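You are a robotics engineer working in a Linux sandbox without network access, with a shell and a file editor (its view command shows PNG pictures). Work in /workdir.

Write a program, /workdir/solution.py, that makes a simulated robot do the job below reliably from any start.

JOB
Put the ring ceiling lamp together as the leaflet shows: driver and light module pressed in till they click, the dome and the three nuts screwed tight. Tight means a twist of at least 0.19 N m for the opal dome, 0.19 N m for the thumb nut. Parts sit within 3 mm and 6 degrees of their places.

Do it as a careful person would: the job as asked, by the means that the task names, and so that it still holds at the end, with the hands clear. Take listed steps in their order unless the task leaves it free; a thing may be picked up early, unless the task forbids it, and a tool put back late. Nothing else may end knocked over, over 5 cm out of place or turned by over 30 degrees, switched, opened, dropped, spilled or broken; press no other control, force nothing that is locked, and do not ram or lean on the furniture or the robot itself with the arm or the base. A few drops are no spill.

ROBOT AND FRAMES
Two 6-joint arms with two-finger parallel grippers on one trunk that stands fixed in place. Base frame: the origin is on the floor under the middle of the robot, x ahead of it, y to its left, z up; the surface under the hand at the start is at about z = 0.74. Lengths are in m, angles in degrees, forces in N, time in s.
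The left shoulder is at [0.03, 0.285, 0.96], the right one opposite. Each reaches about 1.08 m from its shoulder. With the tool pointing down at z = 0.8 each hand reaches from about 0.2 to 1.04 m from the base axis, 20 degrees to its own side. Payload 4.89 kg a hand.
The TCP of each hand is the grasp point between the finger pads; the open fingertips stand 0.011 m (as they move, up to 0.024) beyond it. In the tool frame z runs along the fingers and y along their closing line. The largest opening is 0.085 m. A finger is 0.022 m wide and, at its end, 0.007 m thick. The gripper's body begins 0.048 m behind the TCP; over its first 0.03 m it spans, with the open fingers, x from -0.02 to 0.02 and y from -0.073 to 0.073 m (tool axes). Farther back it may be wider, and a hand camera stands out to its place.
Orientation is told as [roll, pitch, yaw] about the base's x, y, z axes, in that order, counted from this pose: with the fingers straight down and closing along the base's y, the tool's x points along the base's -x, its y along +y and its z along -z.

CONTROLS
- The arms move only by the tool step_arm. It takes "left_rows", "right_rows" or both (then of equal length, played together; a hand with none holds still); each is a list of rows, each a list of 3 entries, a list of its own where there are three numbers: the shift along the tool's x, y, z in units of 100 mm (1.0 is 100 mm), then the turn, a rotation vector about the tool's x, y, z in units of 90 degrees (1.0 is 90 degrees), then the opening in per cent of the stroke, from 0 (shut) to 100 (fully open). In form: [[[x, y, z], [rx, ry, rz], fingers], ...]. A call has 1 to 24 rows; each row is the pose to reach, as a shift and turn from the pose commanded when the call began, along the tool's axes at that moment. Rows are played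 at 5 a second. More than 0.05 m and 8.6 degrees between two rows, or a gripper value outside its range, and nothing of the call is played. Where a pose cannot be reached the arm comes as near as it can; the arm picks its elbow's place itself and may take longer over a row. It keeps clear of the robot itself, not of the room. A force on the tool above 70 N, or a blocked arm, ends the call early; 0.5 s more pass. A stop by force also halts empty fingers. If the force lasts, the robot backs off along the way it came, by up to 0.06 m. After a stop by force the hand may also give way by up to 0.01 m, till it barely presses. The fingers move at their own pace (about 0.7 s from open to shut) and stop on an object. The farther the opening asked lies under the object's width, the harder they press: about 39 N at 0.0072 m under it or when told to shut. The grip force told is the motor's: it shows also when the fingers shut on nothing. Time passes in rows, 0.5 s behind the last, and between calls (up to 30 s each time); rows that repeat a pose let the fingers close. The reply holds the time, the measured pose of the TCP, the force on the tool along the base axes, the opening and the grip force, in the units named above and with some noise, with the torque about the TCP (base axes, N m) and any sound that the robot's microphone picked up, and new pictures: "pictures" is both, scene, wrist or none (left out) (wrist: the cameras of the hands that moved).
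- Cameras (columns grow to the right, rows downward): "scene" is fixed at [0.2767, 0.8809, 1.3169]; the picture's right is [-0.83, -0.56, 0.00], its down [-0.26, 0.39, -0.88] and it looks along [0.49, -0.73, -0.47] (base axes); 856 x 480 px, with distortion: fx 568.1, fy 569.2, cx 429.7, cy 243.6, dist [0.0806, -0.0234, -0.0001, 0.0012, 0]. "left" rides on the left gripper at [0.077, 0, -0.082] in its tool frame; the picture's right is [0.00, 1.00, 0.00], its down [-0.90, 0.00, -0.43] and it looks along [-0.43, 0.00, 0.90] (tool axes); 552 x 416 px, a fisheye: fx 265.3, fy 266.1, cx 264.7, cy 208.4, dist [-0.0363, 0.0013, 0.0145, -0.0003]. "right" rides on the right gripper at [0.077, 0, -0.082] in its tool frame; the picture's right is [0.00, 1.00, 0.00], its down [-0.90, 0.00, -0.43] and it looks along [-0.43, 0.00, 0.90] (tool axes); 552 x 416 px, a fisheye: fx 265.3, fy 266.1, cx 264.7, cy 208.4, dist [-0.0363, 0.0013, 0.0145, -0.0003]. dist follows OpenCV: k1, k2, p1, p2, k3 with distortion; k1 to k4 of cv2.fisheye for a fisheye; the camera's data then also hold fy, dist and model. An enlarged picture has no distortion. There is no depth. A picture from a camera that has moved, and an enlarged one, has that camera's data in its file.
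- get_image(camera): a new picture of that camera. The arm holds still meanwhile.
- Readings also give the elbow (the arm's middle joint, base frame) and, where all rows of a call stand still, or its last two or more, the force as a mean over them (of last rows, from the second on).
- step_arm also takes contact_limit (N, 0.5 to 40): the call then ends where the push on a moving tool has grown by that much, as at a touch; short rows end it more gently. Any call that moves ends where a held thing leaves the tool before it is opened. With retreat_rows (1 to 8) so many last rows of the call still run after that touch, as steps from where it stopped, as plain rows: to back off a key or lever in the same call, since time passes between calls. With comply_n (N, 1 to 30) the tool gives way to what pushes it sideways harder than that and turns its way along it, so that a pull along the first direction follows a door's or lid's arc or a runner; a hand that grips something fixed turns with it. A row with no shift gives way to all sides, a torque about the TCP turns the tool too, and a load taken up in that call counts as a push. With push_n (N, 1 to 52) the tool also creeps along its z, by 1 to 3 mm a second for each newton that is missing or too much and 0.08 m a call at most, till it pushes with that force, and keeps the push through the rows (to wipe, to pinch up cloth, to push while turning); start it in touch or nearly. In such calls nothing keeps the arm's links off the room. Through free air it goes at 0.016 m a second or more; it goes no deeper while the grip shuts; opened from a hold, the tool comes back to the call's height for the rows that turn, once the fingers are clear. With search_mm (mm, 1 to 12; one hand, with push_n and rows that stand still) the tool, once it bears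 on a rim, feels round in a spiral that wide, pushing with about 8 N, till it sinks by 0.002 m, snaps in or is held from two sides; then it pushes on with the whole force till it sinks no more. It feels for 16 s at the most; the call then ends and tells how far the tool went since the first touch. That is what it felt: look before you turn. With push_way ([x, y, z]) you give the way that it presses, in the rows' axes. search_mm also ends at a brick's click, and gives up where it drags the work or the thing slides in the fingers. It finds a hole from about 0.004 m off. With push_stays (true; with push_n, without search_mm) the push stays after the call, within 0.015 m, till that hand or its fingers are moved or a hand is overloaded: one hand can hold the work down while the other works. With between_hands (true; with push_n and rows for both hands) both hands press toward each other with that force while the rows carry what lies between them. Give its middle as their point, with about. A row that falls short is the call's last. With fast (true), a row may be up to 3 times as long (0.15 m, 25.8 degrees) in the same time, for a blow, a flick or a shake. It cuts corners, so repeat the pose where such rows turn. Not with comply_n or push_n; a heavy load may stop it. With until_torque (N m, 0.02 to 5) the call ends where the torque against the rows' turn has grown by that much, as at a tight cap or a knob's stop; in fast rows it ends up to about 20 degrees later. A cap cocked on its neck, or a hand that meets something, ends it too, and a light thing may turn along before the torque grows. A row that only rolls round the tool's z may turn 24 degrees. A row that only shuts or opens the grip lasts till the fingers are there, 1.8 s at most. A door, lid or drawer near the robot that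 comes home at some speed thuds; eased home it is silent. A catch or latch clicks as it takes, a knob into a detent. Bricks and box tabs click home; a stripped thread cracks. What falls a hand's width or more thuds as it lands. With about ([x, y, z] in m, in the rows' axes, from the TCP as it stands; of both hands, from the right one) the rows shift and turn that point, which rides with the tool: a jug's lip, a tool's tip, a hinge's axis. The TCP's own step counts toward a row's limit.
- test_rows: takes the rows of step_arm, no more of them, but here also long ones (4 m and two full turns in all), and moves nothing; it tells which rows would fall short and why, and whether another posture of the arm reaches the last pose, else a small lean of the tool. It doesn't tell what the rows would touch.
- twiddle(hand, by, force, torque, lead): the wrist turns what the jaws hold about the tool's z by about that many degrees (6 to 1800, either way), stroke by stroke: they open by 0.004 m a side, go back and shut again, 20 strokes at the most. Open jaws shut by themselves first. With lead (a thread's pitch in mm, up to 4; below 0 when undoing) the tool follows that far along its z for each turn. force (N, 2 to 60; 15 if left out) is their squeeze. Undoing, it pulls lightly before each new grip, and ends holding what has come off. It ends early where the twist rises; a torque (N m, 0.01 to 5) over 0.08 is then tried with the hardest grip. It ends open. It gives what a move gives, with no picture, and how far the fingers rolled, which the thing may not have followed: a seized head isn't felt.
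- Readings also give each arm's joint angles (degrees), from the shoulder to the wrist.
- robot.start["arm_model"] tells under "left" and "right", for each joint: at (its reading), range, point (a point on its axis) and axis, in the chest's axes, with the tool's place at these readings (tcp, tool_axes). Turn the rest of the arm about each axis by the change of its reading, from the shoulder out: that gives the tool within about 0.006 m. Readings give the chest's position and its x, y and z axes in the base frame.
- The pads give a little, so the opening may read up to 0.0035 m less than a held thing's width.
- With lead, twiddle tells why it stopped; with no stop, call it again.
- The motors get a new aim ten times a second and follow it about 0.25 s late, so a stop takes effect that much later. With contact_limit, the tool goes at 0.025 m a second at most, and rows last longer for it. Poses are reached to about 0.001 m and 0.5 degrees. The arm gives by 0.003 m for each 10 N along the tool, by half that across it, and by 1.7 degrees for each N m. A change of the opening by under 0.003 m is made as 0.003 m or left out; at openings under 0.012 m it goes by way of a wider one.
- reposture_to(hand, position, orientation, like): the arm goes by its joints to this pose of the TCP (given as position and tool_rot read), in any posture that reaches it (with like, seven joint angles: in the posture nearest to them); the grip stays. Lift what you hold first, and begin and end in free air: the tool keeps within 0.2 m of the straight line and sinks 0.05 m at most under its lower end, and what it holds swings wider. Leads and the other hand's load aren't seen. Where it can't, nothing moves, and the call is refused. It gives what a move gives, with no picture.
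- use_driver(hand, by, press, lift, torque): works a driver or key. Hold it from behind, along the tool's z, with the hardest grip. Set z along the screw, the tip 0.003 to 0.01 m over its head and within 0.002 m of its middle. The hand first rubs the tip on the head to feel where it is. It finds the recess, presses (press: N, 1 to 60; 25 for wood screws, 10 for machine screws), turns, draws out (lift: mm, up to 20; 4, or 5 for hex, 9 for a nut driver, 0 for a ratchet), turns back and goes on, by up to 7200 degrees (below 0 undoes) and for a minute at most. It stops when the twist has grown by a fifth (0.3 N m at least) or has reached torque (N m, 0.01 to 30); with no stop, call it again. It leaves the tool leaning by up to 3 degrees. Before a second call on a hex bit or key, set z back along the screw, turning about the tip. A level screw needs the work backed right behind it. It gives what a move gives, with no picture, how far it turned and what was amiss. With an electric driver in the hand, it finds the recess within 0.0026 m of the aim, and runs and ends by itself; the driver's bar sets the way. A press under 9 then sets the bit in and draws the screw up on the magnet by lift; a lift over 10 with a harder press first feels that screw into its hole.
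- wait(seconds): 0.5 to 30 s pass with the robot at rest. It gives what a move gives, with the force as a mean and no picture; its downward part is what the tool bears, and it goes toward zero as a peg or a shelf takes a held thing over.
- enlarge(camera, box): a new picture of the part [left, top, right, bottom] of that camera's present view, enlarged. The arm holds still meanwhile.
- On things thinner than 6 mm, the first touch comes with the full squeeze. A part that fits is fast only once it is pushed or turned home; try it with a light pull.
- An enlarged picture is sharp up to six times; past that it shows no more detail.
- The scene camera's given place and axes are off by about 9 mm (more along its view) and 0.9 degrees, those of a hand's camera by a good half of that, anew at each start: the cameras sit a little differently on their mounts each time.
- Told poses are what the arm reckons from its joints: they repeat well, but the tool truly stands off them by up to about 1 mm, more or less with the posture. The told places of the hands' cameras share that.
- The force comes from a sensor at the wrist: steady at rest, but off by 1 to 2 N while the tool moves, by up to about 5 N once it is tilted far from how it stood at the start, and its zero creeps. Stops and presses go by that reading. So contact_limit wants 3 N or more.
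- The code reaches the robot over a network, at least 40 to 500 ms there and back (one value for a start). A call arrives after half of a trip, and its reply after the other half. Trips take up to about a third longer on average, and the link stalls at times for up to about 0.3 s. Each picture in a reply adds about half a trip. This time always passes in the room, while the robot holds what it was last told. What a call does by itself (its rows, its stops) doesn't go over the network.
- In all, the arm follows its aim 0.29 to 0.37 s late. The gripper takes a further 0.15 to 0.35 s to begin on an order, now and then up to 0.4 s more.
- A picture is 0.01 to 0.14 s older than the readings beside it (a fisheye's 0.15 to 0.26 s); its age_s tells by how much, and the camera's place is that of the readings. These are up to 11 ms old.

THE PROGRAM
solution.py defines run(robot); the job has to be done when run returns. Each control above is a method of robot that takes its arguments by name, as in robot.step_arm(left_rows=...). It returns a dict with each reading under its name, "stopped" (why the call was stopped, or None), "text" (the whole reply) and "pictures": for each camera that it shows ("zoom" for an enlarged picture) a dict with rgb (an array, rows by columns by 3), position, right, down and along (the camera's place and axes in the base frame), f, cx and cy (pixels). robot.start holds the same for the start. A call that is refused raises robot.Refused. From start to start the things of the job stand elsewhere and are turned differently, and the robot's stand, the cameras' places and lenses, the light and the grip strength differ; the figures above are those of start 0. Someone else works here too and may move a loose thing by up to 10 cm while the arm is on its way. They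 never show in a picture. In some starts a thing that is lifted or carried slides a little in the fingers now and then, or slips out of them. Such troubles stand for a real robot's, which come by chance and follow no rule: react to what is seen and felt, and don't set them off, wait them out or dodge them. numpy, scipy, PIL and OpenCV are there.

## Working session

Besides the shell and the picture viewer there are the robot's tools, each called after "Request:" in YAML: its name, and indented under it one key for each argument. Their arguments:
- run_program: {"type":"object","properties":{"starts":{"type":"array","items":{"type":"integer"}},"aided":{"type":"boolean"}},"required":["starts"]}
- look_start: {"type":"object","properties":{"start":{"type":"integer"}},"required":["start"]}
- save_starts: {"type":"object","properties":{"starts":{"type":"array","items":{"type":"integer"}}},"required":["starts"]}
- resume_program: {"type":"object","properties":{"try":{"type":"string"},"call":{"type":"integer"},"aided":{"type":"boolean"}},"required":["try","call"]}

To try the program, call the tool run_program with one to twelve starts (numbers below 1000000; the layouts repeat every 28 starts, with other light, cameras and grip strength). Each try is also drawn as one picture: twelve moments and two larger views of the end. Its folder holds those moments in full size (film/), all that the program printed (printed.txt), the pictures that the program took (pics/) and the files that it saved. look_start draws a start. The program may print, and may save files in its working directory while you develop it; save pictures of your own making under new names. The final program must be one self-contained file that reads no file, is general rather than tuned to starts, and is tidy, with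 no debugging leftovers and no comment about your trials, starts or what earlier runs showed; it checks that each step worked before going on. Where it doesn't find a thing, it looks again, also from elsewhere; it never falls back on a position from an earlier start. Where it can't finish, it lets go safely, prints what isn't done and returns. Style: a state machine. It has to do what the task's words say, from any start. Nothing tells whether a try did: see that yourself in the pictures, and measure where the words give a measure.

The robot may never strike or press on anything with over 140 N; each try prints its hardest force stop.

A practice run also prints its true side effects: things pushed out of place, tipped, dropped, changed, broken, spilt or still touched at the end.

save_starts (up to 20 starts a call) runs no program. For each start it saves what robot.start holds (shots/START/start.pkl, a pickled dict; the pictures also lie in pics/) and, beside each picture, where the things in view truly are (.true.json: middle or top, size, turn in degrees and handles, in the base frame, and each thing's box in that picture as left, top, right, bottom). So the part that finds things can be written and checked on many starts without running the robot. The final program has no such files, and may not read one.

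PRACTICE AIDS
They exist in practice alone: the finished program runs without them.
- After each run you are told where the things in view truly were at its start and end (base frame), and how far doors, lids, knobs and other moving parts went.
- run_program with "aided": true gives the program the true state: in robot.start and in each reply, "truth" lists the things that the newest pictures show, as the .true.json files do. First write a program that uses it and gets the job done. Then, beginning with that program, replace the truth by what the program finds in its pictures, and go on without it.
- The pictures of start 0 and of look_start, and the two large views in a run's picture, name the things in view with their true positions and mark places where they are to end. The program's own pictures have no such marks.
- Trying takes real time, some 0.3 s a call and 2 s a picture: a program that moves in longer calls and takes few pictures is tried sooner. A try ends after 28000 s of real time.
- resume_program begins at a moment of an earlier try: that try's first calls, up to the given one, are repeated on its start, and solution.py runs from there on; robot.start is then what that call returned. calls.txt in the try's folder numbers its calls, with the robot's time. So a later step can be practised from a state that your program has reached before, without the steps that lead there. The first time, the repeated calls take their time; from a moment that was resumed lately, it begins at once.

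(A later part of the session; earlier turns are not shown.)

```bash
cd /workdir; wc -l src/*; cat src/a_head.py src/b_shapes.py
```

```text
   112 src/a_head.py
   436 src/b_shapes.py
   344 src/c_view.py
   174 src/d_find.py
   199 src/e_hand.py
   216 src/f_bench.py
   634 src/g_job.py
  2115 total
"""Assemble the ring ceiling lamp as its leaflet shows.

The left hand builds the lamp; the right hand brings parts that lie beyond the left one's reach.
Every part is found with the hand cameras, by laying a model of its edges over the picture.
Lengths are in metres and angles in degrees, unless a name says otherwise.
"""
import collections
import copy
import enum
import functools
import itertools

import cv2
import numpy as np
from scipy import ndimage
from scipy.spatial.transform import Rotation

UP = np.array([0.0, 0.0, 1.0])
DOWN = np.diag([-1.0, 1.0, -1.0])               # the tool's axes with the fingers straight down
CAMERA_AT = np.array([0.077, 0.0, -0.082])      # a hand's camera in its tool frame
CAMERA_AXES = Rotation.from_euler("y", -25.5, degrees=True).as_matrix() @ np.array(
    [[0.0, -1.0, 0.0], [1.0, 0.0, 0.0], [0.0, 0.0, 1.0]])


# ---------------------------------------------------------------------------------------------
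# Poses
# ---------------------------------------------------------------------------------------------

def turn(vector):
    """The rotation matrix of a rotation vector in degrees."""
    return Rotation.from_rotvec(np.array(vector, float), degrees=True).as_matrix()


def turn_of(matrix):
    return Rotation.from_matrix(matrix).as_rotvec(degrees=True)


def spin(angle):
    return turn([0.0, 0.0, angle])


def heading(angle):
    return np.array([np.cos(np.radians(angle)), np.sin(np.radians(angle)), 0.0])


def bearing(vector):
    return float(np.degrees(np.arctan2(vector[1], vector[0])))


def wrap(angle, period=360.0):
    return (angle + period / 2) % period - period / 2


def unit(vectors):
    return vectors / (np.linalg.norm(vectors, axis=-1, keepdims=True) + 1e-12)


def apart(a, b):
    """The level distance between two points."""
    return float(np.hypot(a[0] - b[0], a[1] - b[1]))


def lean_of(axis):
    """The smallest rotation vector that takes the vertical to this axis."""
    across = np.cross(UP, axis)
    return unit(across) * np.degrees(np.arctan2(np.linalg.norm(across), axis[2]))


def lattice(reach, step, axes=np.eye(3)[:2]):
    """Shifts that cover a square spanned by two axes."""
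    line_up = np.arange(-reach, reach + step / 2, step)
    return np.array(list(itertools.product(line_up, line_up))) @ axes


class Pose:
    """A place and a turn; `a @ b` chains two of them."""

    def __init__(self, p=(0.0, 0.0, 0.0), R=None):
        self.p = np.array(p, float)
        self.R = np.eye(3) if R is None else R

    def __matmul__(self, other):
        return Pose(self.R @ other.p + self.p, self.R @ other.R)

    def inverse(self):
        return Pose(-self.p @ self.R, self.R.T)

    def out(self, points):
        return np.asarray(points) @ self.R.T + self.p

    def into(self, points):
        return (np.asarray(points) - self.p) @ self.R

    def shifted(self, by):
        return Pose(self.p + by, self.R)

    def turned(self, vector, about=None):
        """The pose turned by a rotation vector about a point, its own origin if left out."""
        about = self.p if about is None else about
        return Pose(about + turn(vector) @ (self.p - about), turn(vector) @ self.R)

    def at_height(self, z):
        return Pose([self.p[0], self.p[1], z], self.R)

    @property
    def tilt(self):
        return float(np.linalg.norm(lean_of(self.R[:, 2])))

    @property
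    def yaw(self):
        return bearing((turn(-lean_of(self.R[:, 2])) @ self.R)[:, 0])


# ---------------------------------------------------------------------------------------------
# The parts' shapes. Each has its origin in the middle of its foot.
# ---------------------------------------------------------------------------------------------

GREY, BRASS, ANY = 0, 1, 2      # what changes at an edge: brightness, yellowness or either
NEAR, FAR, ALL = 1, -1, 0       # the half of a circle that makes an edge, seen from the camera

STUD_CIRCLE, STUD_RADIUS, STUD_TOP = 0.0662, 0.003, 0.112
STUD_ANGLES = (90.0, 210.0, 330.0)
STUDS = [STUD_CIRCLE * heading(angle) for angle in STUD_ANGLES]
WINDOWS = range(30, 360, 60)    # the hand's yaws at which its knuckles pass between the studs
MIDDLE = np.zeros(3)
PAD = 0.004                     # how far behind the fingertips a grip's place lies


def edge_rows(points, tangents, outward, channel, sign, keyed):
    """Edge points as rows: point, tangent, outward direction, channel, sign, keyed.

    The sign tells whether the channel rises (1) or falls (-1) outward, or either (0).
    Keyed edges are those that tell how the part is turned about its axis.
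    """
    count = len(points)
    return np.c_[points, np.broadcast_to(tangents, (count, 3)), np.broadcast_to(outward, (count, 3)),
                 np.tile([channel, sign, keyed], (count, 1))]


def circle(eye, centre, radius, z, count, half, channel, sign):
    angles = (np.arange(count) + 0.5) * 2 * np.pi / count
    outward = np.c_[np.cos(angles), np.sin(angles), np.zeros(count)]
    points = centre + radius * outward + z * UP
    rows = edge_rows(points, np.cross(UP, outward), outward, channel, sign, centre.any())
    return rows if half == ALL else rows[half * np.sum(unit(eye - points) * outward, 1) > 0.03]


def flanks(eye, centre, radius, low, high, count, channel, sign):
    """The two sides of an upright cylinder."""
    spread = np.degrees(np.arccos(min(radius / max(apart(eye, centre), 1e-6), 1.0)))
    rows = []
    for side in (1, -1):
        outward = heading(bearing(eye - centre) + side * spread)
        points = centre + radius * outward + np.linspace(low, high, count)[:, None] * UP
        rows.append(edge_rows(points, UP, outward, channel, sign, centre.any()))
    return np.vstack(rows)[:2 * count * (apart(eye, centre) > 0.2 * (eye[2] - high) + radius)]


def line(start, end, outward, count, channel, sign):
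    return edge_rows(np.linspace(start, end, count), unit(np.subtract(end, start)), outward, channel, sign, True)


def outline(eye, cloud, count, channel, sign):
    """The outline of the convex body that a cloud of points spans."""
    middle = cloud.mean(0)
    seen = (cloud - eye) @ turn(lean_of(unit(middle - eye)))
    flat = (seen[:, :2] / seen[:, 2:]).astype(np.float32)
    order = cv2.convexHull(flat, returnPoints=False)[:, 0]
    order = np.r_[order, order[0]]
    run = np.r_[0, np.cumsum(np.linalg.norm(np.diff(flat[order], axis=0), axis=1))]
    stops = (np.arange(count) + 0.5) * run[-1] / count
    k = np.searchsorted(run, stops) - 1
    chords = cloud[order[k + 1]] - cloud[order[k]]
    points = cloud[order[k]] + chords * ((stops - run[k]) / (run[k + 1] - run[k]))[:, None]
    return edge_rows(points, unit(chords), unit(points - middle), channel, sign, False)


def lathe(profile, sides=48):
    angles = np.arange(sides) * 2 * np.pi / sides
    return np.vstack([np.c_[r * np.cos(angles), r * np.sin(angles), np.full(sides, z)] for r, z in profile])


class Shape:
    """What the eye and the hand need to know of a part.

    tubes: upright tubes that enclose it; blinds: those that can hide its own edges;
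    width: where it is gripped; tips: how high above its foot the fingertips go then;
    slack: how much wider the fingers open to let go of it in the lamp;
    period: the least turn about its axis after which it looks the same, 0 if it is round;
    face: the height at which most of it shows from above; topple: how far its axis leans when it lies on its side;
    marked: whether a label, a spot or a hole tells its top (1) or its underside (-1) from the other face;
    patch: half the length and width of a patch around that mark, and the channel in which it shows;
    proof: the share of its edges that has to be found to be sure of it;
    frame: the part's own pose in this shape's frame.
    """
    name, radius, height, width, tips, period = "", 0.0, 0.0, 0.0, 0.0, 0.0
    colour, face, slack, topple, marked, patch, blinds, frame = GREY, 0.012, 0.011, 90.0, 0, (), (), Pose()

    @property
    def part(self):
        """The same part standing upright."""
        return self

    @property
    def wheel(self):
        """Whether it is one of the large round parts."""
        return self.radius > 0.05

    @property
    def proof(self):
        return 0.55 if self.wheel else 0.7 if self.colour == BRASS else 0.8

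    @property
    def tubes(self):
        return [(MIDDLE, -1.0, self.radius, 0.0, self.height)]

    def pinches(self, final):
        """The place, the hand's yaw and the width of each way to take it. Only `final` ones fit into the lamp."""
        return [(MIDDLE, yaw, self.width) for yaw in range(0, 360, 15)]

    def grips(self, final, lean):
        """The same with the tool leaning either way about its closing line: pads' place, yaw, tilt and width."""
        tips = self.tips if final else min(self.tips, 0.008) + 0.01 * np.sin(np.radians(lean))
        return [(place + (tips + PAD * np.cos(np.radians(lean))) * UP, yaw, tilt, width)
                for place, yaw, width in self.pinches(final) for tilt in {lean, -lean}]

    def snatches(self):
        """Low grips from all sides, also off its middle, for where there is little room."""
        grips = []
        for yaw, tilt, off in itertools.product(range(0, 360, 15), range(-36, 37, 9), (-0.007, 0.0, 0.007)):
            back = turn(tilt * heading(yaw + 90)) @ UP
            place = off * heading(yaw) + (0.0025 + 0.011 * np.hypot(*back[:2]) + PAD * back[2]) * UP
            if (self.height / 2 * UP - place) @ back + PAD > 0.003:
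                grips.append((place, yaw, tilt, round(np.ptp(self.cloud @ heading(yaw + 90)), 3)))
        return grips

    def bounds(self, margin):
        return lathe([(self.radius + margin, 0.0), (self.radius + margin, self.height)], 12)

    def bears_mark(self, shade):
        """Whether a face shows the mark; `shade` reads one of a picture's channels at points of that face."""
        length, width, channel = self.patch
        values = shade(lattice(1.0, 0.05) * [length, width, 0.0], channel).reshape(41, 41)
        return np.std(ndimage.gaussian_filter(values, 1.0) - ndimage.gaussian_filter(values, 4.0)) > 0.055


class Canopy(Shape):
    name, radius, height, period = "canopy", 0.0852, STUD_TOP, 360.0
    inner, floor, wall, boss, face = 0.0811, 0.005, 0.027, 0.0069, 0.014
    blinds = [(MIDDLE, inner, radius, 0.0, wall)] + [(stud, -1.0, 0.0069, 0.0, 0.0273) for stud in STUDS] + [
        (stud, -1.0, STUD_RADIUS, 0.0, STUD_TOP - 0.002) for stud in STUDS]
    tubes = [(MIDDLE, -1.0, radius, 0.0, 0.012)] + blinds

    def edges(self, eye):
        rows = [circle(eye, MIDDLE, self.radius, self.wall, 70, FAR, GREY, 1),
                circle(eye, MIDDLE, self.radius, 0.0, 70, NEAR, GREY, 1),
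                circle(eye, MIDDLE, self.inner, self.wall, 70, NEAR, GREY, -1),
                circle(eye, MIDDLE, self.inner, self.floor, 70, FAR, GREY, -1)]
        for stud in STUDS:
            rows += [flanks(eye, stud, self.boss, 0.008, 0.024, 4, GREY, 1),
                     circle(eye, stud, self.boss, self.floor, 12, NEAR, GREY, 1),
                     circle(eye, stud, self.boss, 0.0273, 12, FAR, GREY, 1)]
        return np.vstack(rows + [Clip().edges(eye), Studs(0.04).edges(eye)])


class Clip(Shape):
    """The walls on the canopy's floor that take the driver."""
    name, blinds = "clip", Canopy.blinds

    def edges(self, eye):
        rows = []
        for x, (wall, sign) in itertools.product((1, -1), ((0.0, 1), (0.0028, -1))):
            end, side = x * (0.0337 + wall), 0.0166 + wall
            rows.append(line((end, -0.012, 0.0116), (end, 0.012, 0.0116), (x, 0, 0), 5, GREY, sign))
            rows += [line((x * 0.018, y * side, 0.0116), (x * 0.03, y * side, 0.0116), (0, y, 0), 3, GREY, sign)
                     for y in (1, -1)]
        return np.vstack(rows)


class Studs(Shape):
    """The canopy's studs, from the height at which they are bare."""
    name, period = "studs", 120.0
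    tip = lathe([(STUD_RADIUS, STUD_TOP - 0.004), (STUD_RADIUS, STUD_TOP - 0.0016), (0.0018, STUD_TOP)], 24)

    def __init__(self, bare, studs=STUDS):
        self.bare, self.studs = bare, studs

    def edges(self, eye):
        rows = []
        for stud in self.studs:
            tip = outline(eye, self.tip + stud, 20, ANY, 0)
            count = int(6 + 120 * (STUD_TOP - self.bare))
            rows += [flanks(eye, stud, STUD_RADIUS, self.bare + 0.001, STUD_TOP - 0.002, count, ANY, 0),
                     tip[tip[:, 2] > STUD_TOP - 0.0017]]
        rows = np.vstack(rows)
        rows[:, -1] = 1
        return rows


class Driver(Shape):
    name, radius, height, width, tips, period = "driver", 0.036, 0.0202, 0.066, 0.009, 180.0
    marked, patch = 1, (0.026, 0.011, GREY)
    cloud = np.vstack([0.002 * lathe([(np.cos(t), np.sin(t)) for t in np.linspace(-1.5, 1.5, 5)], 12) + corner
                       for corner in itertools.product((-0.031, 0.031), (-0.014, 0.014), (0.002, 0.0182))])
    tubes = [(np.array([x, 0.0, 0.0]), -1.0, 0.02, 0.0, 0.0202) for x in (-0.019, 0.0, 0.019)]

    def pinches(self, final):
        return [(MIDDLE, yaw, self.width if yaw % 180 else 0.032) for yaw in range(90, 361, 180 if final else 90)]

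    def edges(self, eye):
        rows = outline(eye, self.cloud, 90, ANY, 0)
        rows[:, -1] = 1
        return rows


class Plate(Shape):
    name, radius, height, width, tips, period = "cover plate", 0.0852, 0.0165, 0.0492, 0.0037, 120.0
    thickness, bore, face = 0.0034, 0.0204, 0.002
    blinds = [(MIDDLE, bore, width / 2, thickness, height)]
    tubes = [(MIDDLE, -1.0, radius, 0.0, thickness)] + blinds

    def pinches(self, final):
        return [(MIDDLE, yaw, self.width) for yaw in WINDOWS] if final else super().pinches(final)

    def edges(self, eye):
        return np.vstack([circle(eye, MIDDLE, self.radius, self.thickness, 80, FAR, GREY, 1),
                          circle(eye, MIDDLE, self.radius, 0.0, 80, NEAR, GREY, 1),
                          circle(eye, MIDDLE, self.width / 2, self.height, 36, ALL, BRASS, -1),
                          circle(eye, MIDDLE, self.bore, self.height, 36, ALL, BRASS, 1)]
                         + [circle(eye, hole, 0.0036, self.thickness, 20, NEAR, GREY, -1) for hole in STUDS]
                         + [circle(eye, hole, 0.0036, 0.0, 14, FAR, GREY, -1) for hole in STUDS])


class Module(Shape):
    name, radius, height, width, tips = "light module", 0.02, 0.0234, 0.04, 0.015
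    marked, patch = 1, (0.012, 0.012, BRASS)
    cloud = lathe([(0.018, 0.0), (0.02, 0.002), (0.02, 0.022), (0.019, 0.023)])

    def edges(self, eye):
        rows = [outline(eye, self.cloud, 60, ANY, 0)]
        if unit(eye)[2] > 0.35:
            rows += [circle(eye, MIDDLE, 0.00905, self.height, 36, ALL, BRASS, -1),
                     circle(eye, MIDDLE, 0.01705, 0.023, 20, ALL, GREY, 0)]
        if unit(eye)[2] < -0.25:
            rows.append(circle(eye, MIDDLE, 0.018, 0.0, 30, ALL, ANY, 0))
        return np.vstack(rows)


class Dome(Shape):
    name, radius, height, width, tips, slack = "dome", 0.0292, 0.04, 0.058, 0.016, 0.006
    cloud = lathe([(0.0293, 0.0), (0.0292, 0.026), (0.0286, 0.0276), (0.0267, 0.0302), (0.0237, 0.0333),
                   (0.0197, 0.0362), (0.012, 0.0388), (0.002, 0.04)])
    tubes = [(MIDDLE, -1.0, r, 0.0, top)
             for r, top in ((radius, 0.03), (0.0267, 0.0335), (0.0237, 0.0365), (0.02, 0.04))]

    def edges(self, eye):
        return outline(eye, self.cloud, 90, ANY, 0)


class Ring(Shape):
    height, width, tips, period = 0.0273, 0.011, 0.008, 120.0
    boss, boss_top, foot, face = 0.0077, 0.0218, 0.004, 0.018

    def __init__(self, name, radius):
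        self.name, self.radius = name, radius
        self.inner, self.outer = radius - 0.0108, radius - 0.0018
        self.blinds = [(MIDDLE, self.inner, self.outer, self.foot, self.height)] + [
            (stud, 0.0036, self.boss, 0.0, self.boss_top) for stud in STUDS]

    @property
    def tubes(self):
        spokes = [(r * heading(angle), -1.0, 0.004, 0.011, 0.02) for angle in STUD_ANGLES
                  for r in np.arange(0.076, self.inner, 0.007)]
        return [(MIDDLE, self.inner, self.radius, self.foot, self.height)] + self.blinds[1:] + spokes

    def pinches(self, final):
        angles = [stud + 60 + aside for stud in STUD_ANGLES for aside in (-24, 0, 24)]
        return [((self.radius - 0.0054) * heading(angle), angle + side, self.width)
                for angle in angles for side in (90, -90)]

    def edges(self, eye):
        rows = [circle(eye, MIDDLE, self.outer, self.height, 110, FAR, GREY, 1),
                circle(eye, MIDDLE, self.outer, self.height - 0.0016, 110, NEAR, GREY, 1),
                circle(eye, MIDDLE, self.inner, self.height, 110, NEAR, GREY, -1)]
        for stud in STUDS:
            rows += [flanks(eye, stud, self.boss, 0.003, 0.019, 5, GREY, 1),
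                     circle(eye, stud, self.boss, 0.0, 18, NEAR, GREY, 1),
                     circle(eye, stud, self.boss, self.boss_top, 18, FAR, GREY, 1),
                     circle(eye, stud, 0.0036, self.boss_top, 12, ALL, GREY, 1)]
        return np.vstack(rows)


class Rim(Shape):
    """A wheel without the edges that tell how it is turned."""

    def __init__(self, wheel):
        self.whole, self.name = wheel, wheel.name

    def edges(self, eye):
        rows = self.whole.edges(eye)
        return rows[rows[:, -1] == 0]


class Sleeve(Shape):
    name, radius, height, width, tips = "sleeve", 0.009, 0.026, 0.018, 0.008
    colour, marked, bore, countersink = BRASS, -1, 0.00365, 0.00465
    cloud = lathe([(0.0086, 0.0), (0.00895, 0.0004), (0.00895, 0.0256), (0.0086, 0.026)], 32)

    def edges(self, eye):
        rows = [outline(eye, self.cloud, 60, BRASS, -1)]
        if eye[2] > self.height:
            rows.append(circle(eye, MIDDLE, self.bore, self.height, 20, ALL, GREY, 1))
        if eye[2] < 0.0:
            rows += [circle(eye, MIDDLE, self.bore, 0.001, 20, ALL, ANY, 0),
                     circle(eye, MIDDLE, self.countersink, 0.0, 20, ALL, ANY, 0)]
        return np.vstack(rows)

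    def bears_mark(self, shade):
        inside, outside = (shade(lathe([(self.countersink + off, 0.0)]), GREY) for off in (-0.0003, 0.0005))
        return np.mean(np.abs(inside - outside)) > 0.1


class Nut(Shape):
    name, radius, height, width, tips, period = "nut", 0.0125, 0.018, 0.025, 0.005, 30.0
    colour, topple, marked, patch = BRASS, 84.0, -1, (0.005, 0.005, GREY)
    boss = lathe([(0.0085, 0.0), (0.0088, 0.0003), (0.0088, 0.0053)], 32)
    head = lathe([(0.0125, 0.0053), (0.0125, 0.016), (0.008, 0.0174), (0.001, 0.0178)], 12)
    cloud = np.vstack([boss, head])

    def edges(self, eye):
        rows = []
        for cloud, count, other in ((self.head, 72, (MIDDLE, -1.0, 0.0088, 0.0, 0.0053)),
                                    (self.boss, 48, (MIDDLE, -1.0, 0.0123, 0.0053, 0.016))):
            own = outline(eye, cloud, count, BRASS, -1)
            rows.append(own[~behind_tubes(own[:, :3] + 0.03 * unit(own[:, :3] - eye), eye, [other], 0.0003)])
        return np.vstack(rows)


class Tipped(Shape):
    """A small part that has toppled about this shape's y axis: onto its side, or on over onto its head."""
    tips = 0.008
    leans = {0: -38, 180: 52}       # by the hand's yaw; the side with the camera can lean less
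    clear = 0.0135                  # the least height of a grip's place at these leans

    def __init__(self, righted):
        self.righted, part = righted, righted.part
        on_side = righted is part
        axes = turn([0.0, -part.topple if on_side else -180.0, 0.0]) @ spin(90.0 * (part is DRIVER))
        low, high = (part.cloud @ axes.T).min(0), (part.cloud @ axes.T).max(0)
        self.frame = Pose(-(low + high) / 2, axes).at_height(-low[2])
        self.cloud = self.frame.out(part.cloud)
        self.name = part.name + (" on its side" if on_side else " on its head")
        self.colour, self.width = part.colour, part.width
        self.radius, self.height = np.linalg.norm(self.cloud[:, :2], axis=1).max(), high[2] - low[2]
        self.period = 360.0 if on_side else part.period
        self.hinges = np.arange(0.0, 360.0, self.period or 30.0)

    @property
    def part(self):
        return self.righted.part

    def edges(self, eye):
        rows = self.part.edges(self.frame.into(eye))
        return np.c_[self.frame.out(rows[:, :3]), rows[:, 3:6] @ self.frame.R.T, rows[:, 6:9] @ self.frame.R.T,
                     rows[:, 9:]]

    def grips(self, final, lean):
        """From a `final` grip the hand can give the part a quarter turn and set it down again."""
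        height = max(self.height / 2, self.clear)
        place = [min(self.cloud[:, 0].max() - self.clear, 0.0), 0.0, height]
        grips = [(spin(hinge) @ place, hinge + yaw, tilt, self.width) for hinge in self.hinges
                 for yaw in self.leans for tilt in ([self.leans[yaw]] if final else {lean, -lean})]
        by_ends = [(height * UP, yaw, tilt, np.ptp(self.cloud[:, 0])) for yaw in (90, 270) for tilt in {lean, -lean}]
        return grips if final else grips + by_ends

    def turned_up(self, held):
        """The pose in the tool frame of the righted shape, for a final grip with this pose of the tipped one."""
        hinge = 30 * round(bearing(held.R[2]) / 30)
        return held @ Pose(R=spin(hinge)) @ self.frame @ self.righted.frame.inverse()


CANOPY, DRIVER, PLATE, MODULE, DOME, SLEEVE, NUT = Canopy(), Driver(), Plate(), Module(), Dome(), Sleeve(), Nut()
SMALL_RING, LARGE_RING = Ring("small ring", 0.1), Ring("large ring", 0.13)
ON_SIDE = [Tipped(part) for part in (DRIVER, MODULE, DOME, NUT, SLEEVE)]
TIPPED = ON_SIDE + [Tipped(shape) for shape in ON_SIDE]


# ---------------------------------------------------------------------------------------------
# The leaflet's steps
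# ---------------------------------------------------------------------------------------------

class Step:
    """A part's seat in the canopy's frame, and how it gets there.

    mouth, rest, seat: the heights of its foot where something begins to guide it, where it stops
    by itself and where it is home; yaws: how the hand may stand there, for a part whose own turn
    makes no difference; thread, torque: how far and how hard (N m) it is screwed in.
    """

    def __init__(self, shape, mouth, rest, seat, at=MIDDLE, yaws=(), thread=0.0, torque=0.0):
        self.shape, self.mouth, self.rest, self.yaws = shape, mouth, rest, yaws
        self.thread, self.torque = thread, torque
        self.seat = Pose(at + seat * UP)
        self.clicks = rest > seat and not thread


TIGHT = 0.19        # N m, for the dome and for a nut
STEPS = [Step(DRIVER, 0.0117, 0.0072, 0.0052),
         Step(PLATE, STUD_TOP, 0.0277, 0.0277),
         Step(MODULE, 0.0442, 0.0377, 0.0317, yaws=WINDOWS),
         Step(DOME, 0.0442, 0.038, 0.034, yaws=WINDOWS, thread=540.0, torque=TIGHT + 0.06),
         Step(SMALL_RING, STUD_TOP, 0.0316, 0.0316),
         *[Step(SLEEVE, STUD_TOP, 0.054, 0.054, stud, yaws=(angle, angle + 180))
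           for stud, angle in zip(STUDS, STUD_ANGLES)],
         Step(LARGE_RING, STUD_TOP, 0.08, 0.08),
         *[Step(NUT, STUD_TOP, 0.108, 0.102, stud, range(0, 360, 15), 2160.0, TIGHT + 0.01) for stud in STUDS]]


class Lamp(Shape):
    """The canopy with the parts of these steps on it."""
    name, height, period = "lamp", STUD_TOP, 360.0

    def __init__(self, steps):
        self.parts = [(CANOPY, MIDDLE)] + [(step.shape, step.seat.p) for step in steps]
        self.radius = max(shape.radius for shape, _ in self.parts)
        self.floor = max([CANOPY.floor] + [at[2] + PLATE.thickness for shape, at in self.parts if shape is PLATE])
        tops = [at[2] + (shape.boss_top if isinstance(shape, Ring) else shape.height)
                for shape, at in self.parts if shape in (SMALL_RING, SLEEVE, LARGE_RING)]
        capped = [at for shape, at in self.parts if shape is NUT]
        self.studs = Studs(max(tops + [0.035]), [stud for stud in STUDS if all(apart(stud, at) for at in capped)])

    def tubes_of(self, parts):
        return [(centre + at * [1, 1, 0], inner, outer, low + at[2], high + at[2])
                for shape, at in parts for centre, inner, outer, low, high in shape.tubes]

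    @property
    def tubes(self):
        return self.tubes_of(self.parts)

    def edges(self, eye):
        rows = []
        for index, (shape, at) in enumerate(self.parts):
            own = shape.edges(eye - at)
            own = own[~behind_tubes(own[:, :3], eye - at, shape.blinds, -0.0004)]
            own[:, :3] += at
            others = self.tubes_of(self.parts[:index] + self.parts[index + 1:])
            rows.append(own[~behind_tubes(own[:, :3], eye, others, 0.0004)])
        return np.vstack(rows)
```

```bash
cd /workdir; cat src/g_job.py | head -420
```

```text
# ---------------------------------------------------------------------------------------------
# The state machine
# ---------------------------------------------------------------------------------------------

class State(enum.Enum):
    """Each state is named after the method of Job that does its work and returns the next state."""
    SURVEY = enum.auto()        # look over the table
    CALIBRATE = enum.auto()     # find where the cameras sit on the hands
    SEARCH = enum.auto()        # look in and around the lamp for a part that has fallen
    CHOOSE = enum.auto()        # decide which thing to handle next
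    DRAW_LAMP = enum.auto()     # slide the lamp to within reach
    LOOK = enum.auto()          # make sure of a thing from close by
    CIRCLE = enum.auto()        # see from three sides how a wheel lies that isn't flat on the table
    PICK = enum.auto()          # grip it and lift it
    SET_DOWN = enum.auto()      # stand it on a free place
    ALIGN = enum.auto()         # bring it over its seat
    LOWER = enum.auto()         # lower it until it rests
    PRESS = enum.auto()         # press it till it clicks
    TURN = enum.auto()          # screw it in by one stroke
    REGRIP = enum.auto()        # let go, roll the wrist back and grip again
    TIGHTEN = enum.auto()       # screw it to its torque
    RELEASE = enum.auto()       # let go and draw the hand out
    INSPECT = enum.auto()       # find the lamp and see that the part sits
    RECOVER = enum.auto()       # get clear after a move was stopped
    GIVE_UP = enum.auto()       # stand a held thing on a free place
    PUT_DOWN = enum.auto()      # failing that, lower it where it is and let go
    FINISH = enum.auto()        # take the hands away
    END = enum.auto()


# How often a state may be entered for one step, and which state follows it when it fails.
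PATIENCE = collections.defaultdict(lambda: 40, {State.SURVEY: 6, State.CALIBRATE: 6, State.DRAW_LAMP: 6,
                                                State.SET_DOWN: 14, State.LOWER: 8, State.PRESS: 4, State.RECOVER: 8})
ON_FAILURE = collections.defaultdict(lambda: State.RECOVER, {State.GIVE_UP: State.PUT_DOWN,
                                                             State.PUT_DOWN: State.FINISH, State.FINISH: State.END})

# Where the TCP goes to look over the table, and how far it leans outward there.
OUTLOOKS = [("left", (0.55, 0.42, 1.08), 0), ("left", (0.82, 0.36, 1.03), 10), ("left", (0.8, 0.03, 1.03), 12),
            ("left", (0.6, -0.12, 1.05), 8)]
MORE_OUTLOOKS = [("left", (0.5, 0.1, 1.05), 0), ("left", (0.75, 0.65, 1.0), 10), ("left", (0.85, 0.2, 0.98), 20),
                 ("right", (0.85, -0.15, 0.98), 20), ("right", (0.6, -0.35, 1.05), 0)]
AROUND = (0.0, 100.0, -100.0)       # how far the hand is turned aside to see a thing from three sides


class Job:
    """Builds the lamp. A state that is entered too often for one step ends the job."""

    def __init__(self, robot):
        self.robot = robot
        self.left, self.right = Hand(robot, "left"), Hand(robot, "right")
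        self.hand = self.left               # the hand at work
        self.bench = Bench(self.left.shoulder)
        self.done = 0                       # how many steps are done
        self.thing = None                   # the thing being handled
        self.aside = False                  # whether it is only to be moved out of the way
        self.grasp = None                   # how it is gripped
        self.held = None                    # its pose in the tool frame, while it is gripped
        self.target = None                  # the tool's pose with the part in its seat
        self.begin_step()

    def begin_step(self):
        self.visits = collections.Counter()
        self.surveys = 0                    # how often the table was searched for this step's part
        self.brought = False                # whether the part was carried over the lamp
        self.misses = 0                     # how often it would not go in from this grip
        self.placed = False                 # whether it was left in the lamp
        self.fixed = False                  # whether it has clicked or is tight
        self.turned = 0.0                   # how far it is screwed in
        self.snug = False                   # whether its thread has begun to resist
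        self.lost = None                    # a thing that has left the fingers, and where it did so
        self.tried = []                     # the grasps that were tried in the lamp

    def run(self, state=State.SURVEY):
        while state is not State.END:
            self.visits[state] += 1
            if self.visits[state] > PATIENCE[state]:
                state = State.GIVE_UP
            state = self.enter(state)
        if self.done < len(STEPS):
            print("Not done:", ", ".join(step.shape.name for step in STEPS[self.done:]))

    def enter(self, state):
        """A state fails when a move is stopped or refused, or when nothing can be made of a picture."""
        try:
            return getattr(self, state.name.lower())()
        except (Stopped, self.robot.Refused, ValueError, cv2.error):
            return ON_FAILURE[state]

    @property
    def step(self):
        return STEPS[self.done]

    @property
    def missing(self):
        """The shapes that are still on the table."""
        shapes = [CANOPY] * (self.bench.lamp is None) + [step.shape for step in STEPS[self.done:]]
        return list(dict.fromkeys(shapes))

    @property
    def ceiling(self):
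        return self.bench.table + TRAVEL

    def candidates(self, shape):
        """The things that may be of this shape; each survey in vain lets less likely ones in."""
        return self.bench.candidates(shape, -0.3 - 0.3 * self.surveys)

    # Moves and looks that several states share ------------------------------------------------

    def travel(self, hand, target):
        """Goes up, across and down."""
        way = [hand.aim.at_height(self.ceiling)] * bool(hand.aim.p[2] < self.ceiling - 0.005)
        way += [target.at_height(self.ceiling)] * bool(target.p[2] < self.ceiling - 0.005)
        hand.move(*way, target)

    def park(self, hand):
        if not hand.parked:
            self.travel(hand, tool_pose([0.42, 0.6 * hand.side, 1.08], 0.0))
            hand.parked = True

    def use(self, hand):
        """Takes the other hand out of the way."""
        self.park(self.right if hand is self.left else self.left)
        self.hand = hand
        return hand

    def look_from(self, hand, pose, points=None):
        if hand.aim.p[2] < self.ceiling - 0.005:
            hand.move(hand.aim.at_height(self.ceiling))
        if self.held is None:
            hand.asked = STROKE
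        self.travel(hand, pose)
        return hand.view(points)

    def measure_hold(self):
        """Sees how the thing sits in the fingers; tells whether it was seen there."""
        hand, shape = self.hand, self.thing.shape
        if not hand.laden:
            raise Stopped
        view = hand.view(None if shape.wheel else (hand.pose @ self.held).out(shape.bounds(0.008)))
        found = spot_held(view, shape, self.held)
        if found.share > 0.5:
            self.held = view.tool.inverse() @ found.pose
        return found.share > 0.5

    def let_go(self, slack):
        hand = self.hand
        hand.fingers(max(hand.opening, self.grasp.width) + slack)
        self.held = None

    def nearer(self, thing):
        """The hand that is to look at the thing."""
        left, right = (apart(thing.pose.p, hand.shoulder) for hand in (self.left, self.right))
        return self.left if left < max(0.97, right + 0.2) else self.right

    def accept(self, found):
        """Takes the fit for the thing if it is good enough; gives the state that follows."""
        bench, thing = self.bench, self.thing
        thing.sure = found.share > found.shape.proof - 0.025 * self.surveys
        if not thing.sure:
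            thing.failed_looks += 1
            return State.CHOOSE
        thing.shape, thing.pose, thing.quality = found.shape, found.pose, max(thing.quality, 0.0)
        doubles = [other for other in bench.things if other is thing or thing.shape.wheel and other.is_at(thing)]
        bench.things = [other for other in bench.things if other not in doubles] + [thing]
        self.aside |= bench.perched(thing)
        wanted = thing.shape.part is self.step.shape and not (thing.shape is PLATE and bench.lying_on(thing))
        return State.PICK if wanted or self.aside else State.CHOOSE

    def find_lamp(self, view, reach, steps):
        """The lamp's pose from the parts on it, made exact by its studs' bare ends; None if it isn't there.

        Only the clip tells the thirds of a turn apart; without it the lamp is taken to have turned least.
        """
        lamp, before = Lamp(STEPS[:steps]), self.bench.lamp.pose
        others = [(self.thing.shape, view.tool @ self.held)] if self.held else []
        rough = spot(view, lamp, before, reach, others, turned=reach > 0.02, rise=0.0001)
        turned = rough.pose.yaw - before.yaw
        pose = rough.pose.turned((wrap(turned, 120.0) - turned) * UP)
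        if steps < 2:
            pose = clip_turn(view, pose, others)
        if lamp.studs.studs:
            exact = fit([view], lamp.studs, pose, [0.001, 0.001, 0.0001, 0.02, 0.02, 0.7], others,
                        windows=(0.0015, 0.001, 0.0007))
            if rough.share > 0.4 and exact.share > 0.6:
                return self.bench.standing(exact.pose)
        return self.bench.standing(pose) if rough.share > 0.55 else None

    def sits(self, view):
        """Whether the picture shows this step's part in its seat, or resting just above it."""
        step, lamp = self.step, self.bench.lamp
        seat = lamp.pose @ step.seat
        found = spot(view, step.shape, seat, 0.0, [lamp], turned=step.shape is NUT, rise=0.004)
        off, sight = found.pose.p - seat.p, seat.p - view.camera.p
        return (found.share > 0.55 and apart(off, sight * off[2] / sight[2]) < 0.0025 and found.pose.tilt < 5.0
                and -0.005 < off[2] < step.rest - step.seat.p[2] + 0.005)

    def seating(self, near=None):
        """The tool's pose that has the held part in its seat: the handiest one, or the one next to `near`."""
        hand, step, lamp = self.left, self.step, self.bench.lamp.pose
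        seat, poses = lamp @ step.seat, []
        for yaw in step.yaws:
            axes = tool_pose(MIDDLE, lamp.yaw + yaw).R
            tilt = lean_of(axes @ self.held.R[:, 2])
            axes = turn(-tilt * (np.linalg.norm(tilt) > 2.0)) @ axes
            poses.append(Pose(seat.p - axes @ self.held.p, axes))
        if not step.yaws:
            angles = np.arange(0.0, 360.0, step.shape.period)
            poses = [seat.turned(angle * UP) @ self.held.inverse() for angle in angles]
        if near:
            return min(poses, key=lambda pose: np.linalg.norm(pose.R - near.R))
        wanted = 150.0 if step.thread else 0.0
        return min(poses, key=lambda pose: abs(hand.roll(pose) - wanted) / 300 + hand.stretch(pose) * 3
                   + 9 * (not hand.reaches(pose.at_height(self.ceiling))))

    def twist(self, angle, pace, **options):
        """Turns the gripped part clockwise about its own axis; tells whether a stop ended the turn."""
        hand = self.left
        start, part = hand.roll(hand.pose), hand.aim @ self.held
        count = int(np.ceil(abs(angle) / pace))
        poses = [hand.aim.turned(-angle * k / count * part.R[:, 2], part.p) for k in range(1, count + 1)]
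        free = hand.play(poses, **options)
        self.turned += start - hand.roll(hand.pose)
        return not free

    # The states -------------------------------------------------------------------------------

    def survey(self):
        self.surveys += 1
        for thing in self.bench.things:
            thing.sure, thing.failed_looks = False, 0
        for name, point, lean in OUTLOOKS + MORE_OUTLOOKS * (self.surveys > 1):
            hand = self.use(getattr(self, name))
            pose = hand.facing(np.array(point), lean, 40.0 * wrap(self.surveys - 1, 3))
            self.bench.note(self.look_from(hand, pose), self.missing)
        if not (self.left.calibrated and self.right.calibrated):
            return State.CALIBRATE
        return State.CHOOSE if self.candidates(self.step.shape) else State.SEARCH

    def calibrate(self):
        hand, shape = (self.right, LARGE_RING) if self.left.calibrated else (self.left, CANOPY)
        thing = next(iter(self.bench.candidates(shape)), None)
        if thing is None:
            return State.SURVEY
        self.use(hand)
        height, views = (0.19 if shape is CANOPY else 0.21), []
        for aside, lean in ((0.0, 15), (90.0, 0), (-100.0, 0)):
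            pose = hand.viewpoint(thing.pose.p, height, aside, lean, -0.03)
            views.append(self.look_from(hand, pose, thing.pose.out(shape.bounds(0.02)) if shape is CANOPY else None))
            if len(views) == 1:
                mount, found = first_sight(views[0], shape, thing.pose, hand.mount)
                if found.share < 0.4:
                    return State.SURVEY
                thing.pose = self.bench.standing(found.pose)
        mount, found = calibrate(views, shape, thing.pose, mount)
        if found.share < 0.55:
            return State.SURVEY
        hand.mount, hand.calibrated = mount, True
        thing.pose, thing.sure = self.bench.standing(found.pose), True
        if shape is not CANOPY:
            return State.CHOOSE
        self.bench = Bench(hand.shoulder, Thing(Lamp([]), clip_turn(views[0], thing.pose), 1.0, True))
        self.surveys = 0
        return State.SURVEY

    def search(self):
        bench, lamp = self.bench, self.bench.lamp
        self.thing, self.lost = self.lost or Thing(self.step.shape, lamp.pose, 0.0), None
        if self.thing.shape.wheel:
            return State.CHOOSE if self.candidates(self.thing.shape) else State.CIRCLE
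        hand = self.use(self.left)
        bench.things = [thing for thing in bench.things if not bench.in_lamp(thing)]
        for aside in AROUND:
            view = self.look_from(hand, hand.viewpoint(lamp.pose.p, 0.2, aside, ahead=0.05))
            strays = Chart(view, bench.table + lamp.shape.floor).strays(self.thing.shape.part, lamp)
            if strays:
                bench.things += strays
                break
        return State.CHOOSE

    def choose(self):
        bench = self.bench
        if self.done == len(STEPS):
            return State.FINISH
        bench.things = [thing for thing in bench.things if any(map(thing.may_be, self.missing))]
        blocking, candidates = bench.in_the_way(), self.candidates(self.step.shape)
        if not blocking and bench.lamp_shift().any():
            return State.DRAW_LAMP
        if not blocking and isinstance(self.step.shape, Ring):
            blocking = bench.overhung(self.left, STEPS[:self.done + 1])
        if not blocking and candidates and self.step.shape is PLATE:
            blocking = bench.lying_on(candidates[0])
        if not blocking + candidates:
            return State.SURVEY
        self.thing, self.aside = (blocking + candidates)[0], bool(blocking)
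        return State.LOOK

    def draw_lamp(self):
        hand, lamp, shift = self.use(self.left), self.bench.lamp, self.bench.lamp_shift()
        shift, self.bench.goal = unit(shift) * min(np.linalg.norm(shift), 0.07), None
        stud = max(lamp.pose.out(lamp.shape.studs.studs), key=lambda point: point @ shift)
        grip = hand.facing(stud + (STUD_TOP - 0.008 + fingertip(2 * STUD_RADIUS)) * UP, 0, 90.0)
        hand.asked = 0.04
        self.travel(hand, grip.at_height(self.ceiling))
        if hand.go(grip, step=0.005, contact_limit=5):
            hand.fingers(0.0)
            if hand.opening > STUD_RADIUS:
                hand.go(hand.aim.shifted(shift), step=0.005)
        hand.fingers(0.04)
        return State.INSPECT

    def look(self):
        bench, thing = self.bench, self.thing
        hand = self.use(self.nearer(thing))
        height, aside = (0.22 if thing.shape.wheel else TRAVEL), 70.0 * thing.failed_looks
        view = self.look_from(hand, hand.viewpoint(thing.pose.p, height, aside))
        bench.note(view, self.missing)
        thing = self.thing = min((other for other in bench.things if other.is_at(thing)), default=None,
                                 key=lambda other: apart(other.pose.p, thing.pose.p) - (other is thing))
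        if thing is None:
            return State.CHOOSE
        shapes, others = [thing.shape], bench.others(thing, sure=True)
        if not thing.shape.wheel:
            view = hand.view(thing.pose.out((DRIVER if thing.shape.colour == GREY else NUT).bounds(0.025)))
            shapes = [shape for shape in self.missing if not shape.wheel and shape.colour == thing.shape.colour]
        place = thing.pose.at_height(bench.table + bench.lamp.shape.floor * bench.in_lamp(thing)).p
        found = identify(view, shapes, place, 0.032 if thing.failed_looks else 0.016, others)
        if thing.sure and thing.shape in ON_SIDE:
            known = spot(view, thing.shape, thing.pose, 0.008, others, turned=False)
            found = known if known.share > found.share - 0.08 else found
        return State.CIRCLE if thing.shape.wheel and found.share < 0.7 else self.accept(found)

    def circle(self):
        bench, thing = self.bench, self.thing
        hand, place = self.use(self.nearer(thing)), bench.standing(thing.pose).p
        views = [self.look_from(hand, hand.viewpoint(place, 0.24, aside, ahead=0.0)) for aside in AROUND]
        found = spot_askew(views, thing.shape, place, 0.09, bench.others(thing, sure=True))
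        if not bench.perched(found):
            found.pose = bench.standing(found.pose)
        return self.accept(found)

    def pick(self):
        bench, thing, cramped = self.bench, self.thing, self.bench.in_lamp(self.thing)
        if cramped:
            grasp = bench.snatch(self.left, thing, self.tried)
        else:
            grasp = bench.plan((self.left, self.right), thing, not self.aside or thing.shape in TIPPED)
        if grasp is None:
            return self.make_room()
        hand, hover = self.use(grasp.hand), (0.1 if cramped else 0.05) * UP
        hand.asked, self.grasp = max(grasp.opening, 0.06), grasp
        self.tried += [grasp] * int(cramped)
        self.travel(hand, grasp.pose.at_height(self.ceiling))
        if Pose(R=grasp.pose.R @ DOWN).tilt > 20.0:
            hand.move(grasp.pose.shifted(hover + 0.02 * UP))
        view = hand.view(None if thing.shape.wheel else thing.pose.out(thing.shape.bounds(0.012)))
        found = spot(view, thing.shape, thing.pose, 0.005, bench.others(thing, sure=True), turned=False)
        if found.share < 0.5 and found.count > 20:
            thing.sure = False
            return State.LOOK
        grip = grasp.pose
        if found.count > 20:
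            grip, thing.pose = grip.shifted((found.pose.p - thing.pose.p) * [1, 1, 0]), found.pose
        hand.asked = grasp.opening
        hand.move(grip.shifted(hover))
        if not hand.go(grip, step=0.005, contact_limit=6):
            thing.sure = False
            return State.LOOK
        hand.settle(grip)
        hand.fingers(0.0)
        if not (hand.holds(grasp.width) or cramped and 0.013 < hand.opening < grasp.width):
            self.let_go(grasp.opening - grasp.width)
            thing.sure = False
            return State.LOOK
        self.held = hand.pose.inverse() @ thing.pose
        bench.things.remove(thing)
        if not bench.perched(thing):
            hand.move(hand.aim.shifted(0.045 * UP), step=0.015)
        elif hand.go(hand.aim.shifted((bench.table + 0.15 - thing.pose.p[2]) * UP), step=0.005, contact_limit=15):
            hand.move(hand.aim.turned(-lean_of(thing.pose.R[:, 2])))
        if not self.measure_hold() and thing.shape.wheel and bench.perched(thing):
            hand.go(grip, step=0.005, contact_limit=5)
            self.let_go(thing.shape.slack)
            self.lost = Thing(thing.shape, bench.standing(thing.pose), 0.0)
            return State.RECOVER
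        if grasp.final and thing.shape in TIPPED:
            thing.shape, self.held, grasp.final = thing.shape.righted, thing.shape.turned_up(self.held), False
        return State.ALIGN if grasp.final else State.SET_DOWN

    def make_room(self):
        """Chooses what to shift when no hand can get at the thing: its nearest neighbour or the lamp."""
        bench, thing, hands = self.bench, self.thing, (self.left, self.right)
        neighbours = [other for other in bench.likely() if other is not thing]
        if bench.perched(thing):
            thing.failed_looks = 2
            return State.CHOOSE
        if neighbours and bench.with_lamp(bench.lamp.shape).plan(hands, thing, False):
            self.thing = min(neighbours, key=lambda other: apart(other.pose.p, thing.pose.p) - other.shape.radius)
            self.aside = True
            return State.LOOK
        if not bench.uncover(hands, thing):
            thing.failed_looks = 2
        return State.CHOOSE

    def set_down(self):
        hand, bench, thing = self.hand, self.bench, self.thing
        place = bench.free_place(thing, hand, self.left, self.held)
        if place is None:
            return State.PUT_DOWN
        self.travel(hand, bench.raised(hand, place @ self.held.inverse()).shifted(0.02 * UP))
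        self.measure_hold()
        tool = bench.raised(hand, place @ self.held.inverse())
        hand.move(tool.shifted(0.012 * UP))
        if hand.go(tool.shifted(0.004 * UP), step=0.004, contact_limit=4):
            hand.go(tool.shifted(-0.006 * UP), step=0.001, contact_limit=4)
        self.let_go(0.016)
        hand.move(hand.aim.shifted(0.03 * UP), step=0.01)
        thing.pose = place
        bench.things.append(thing)
```

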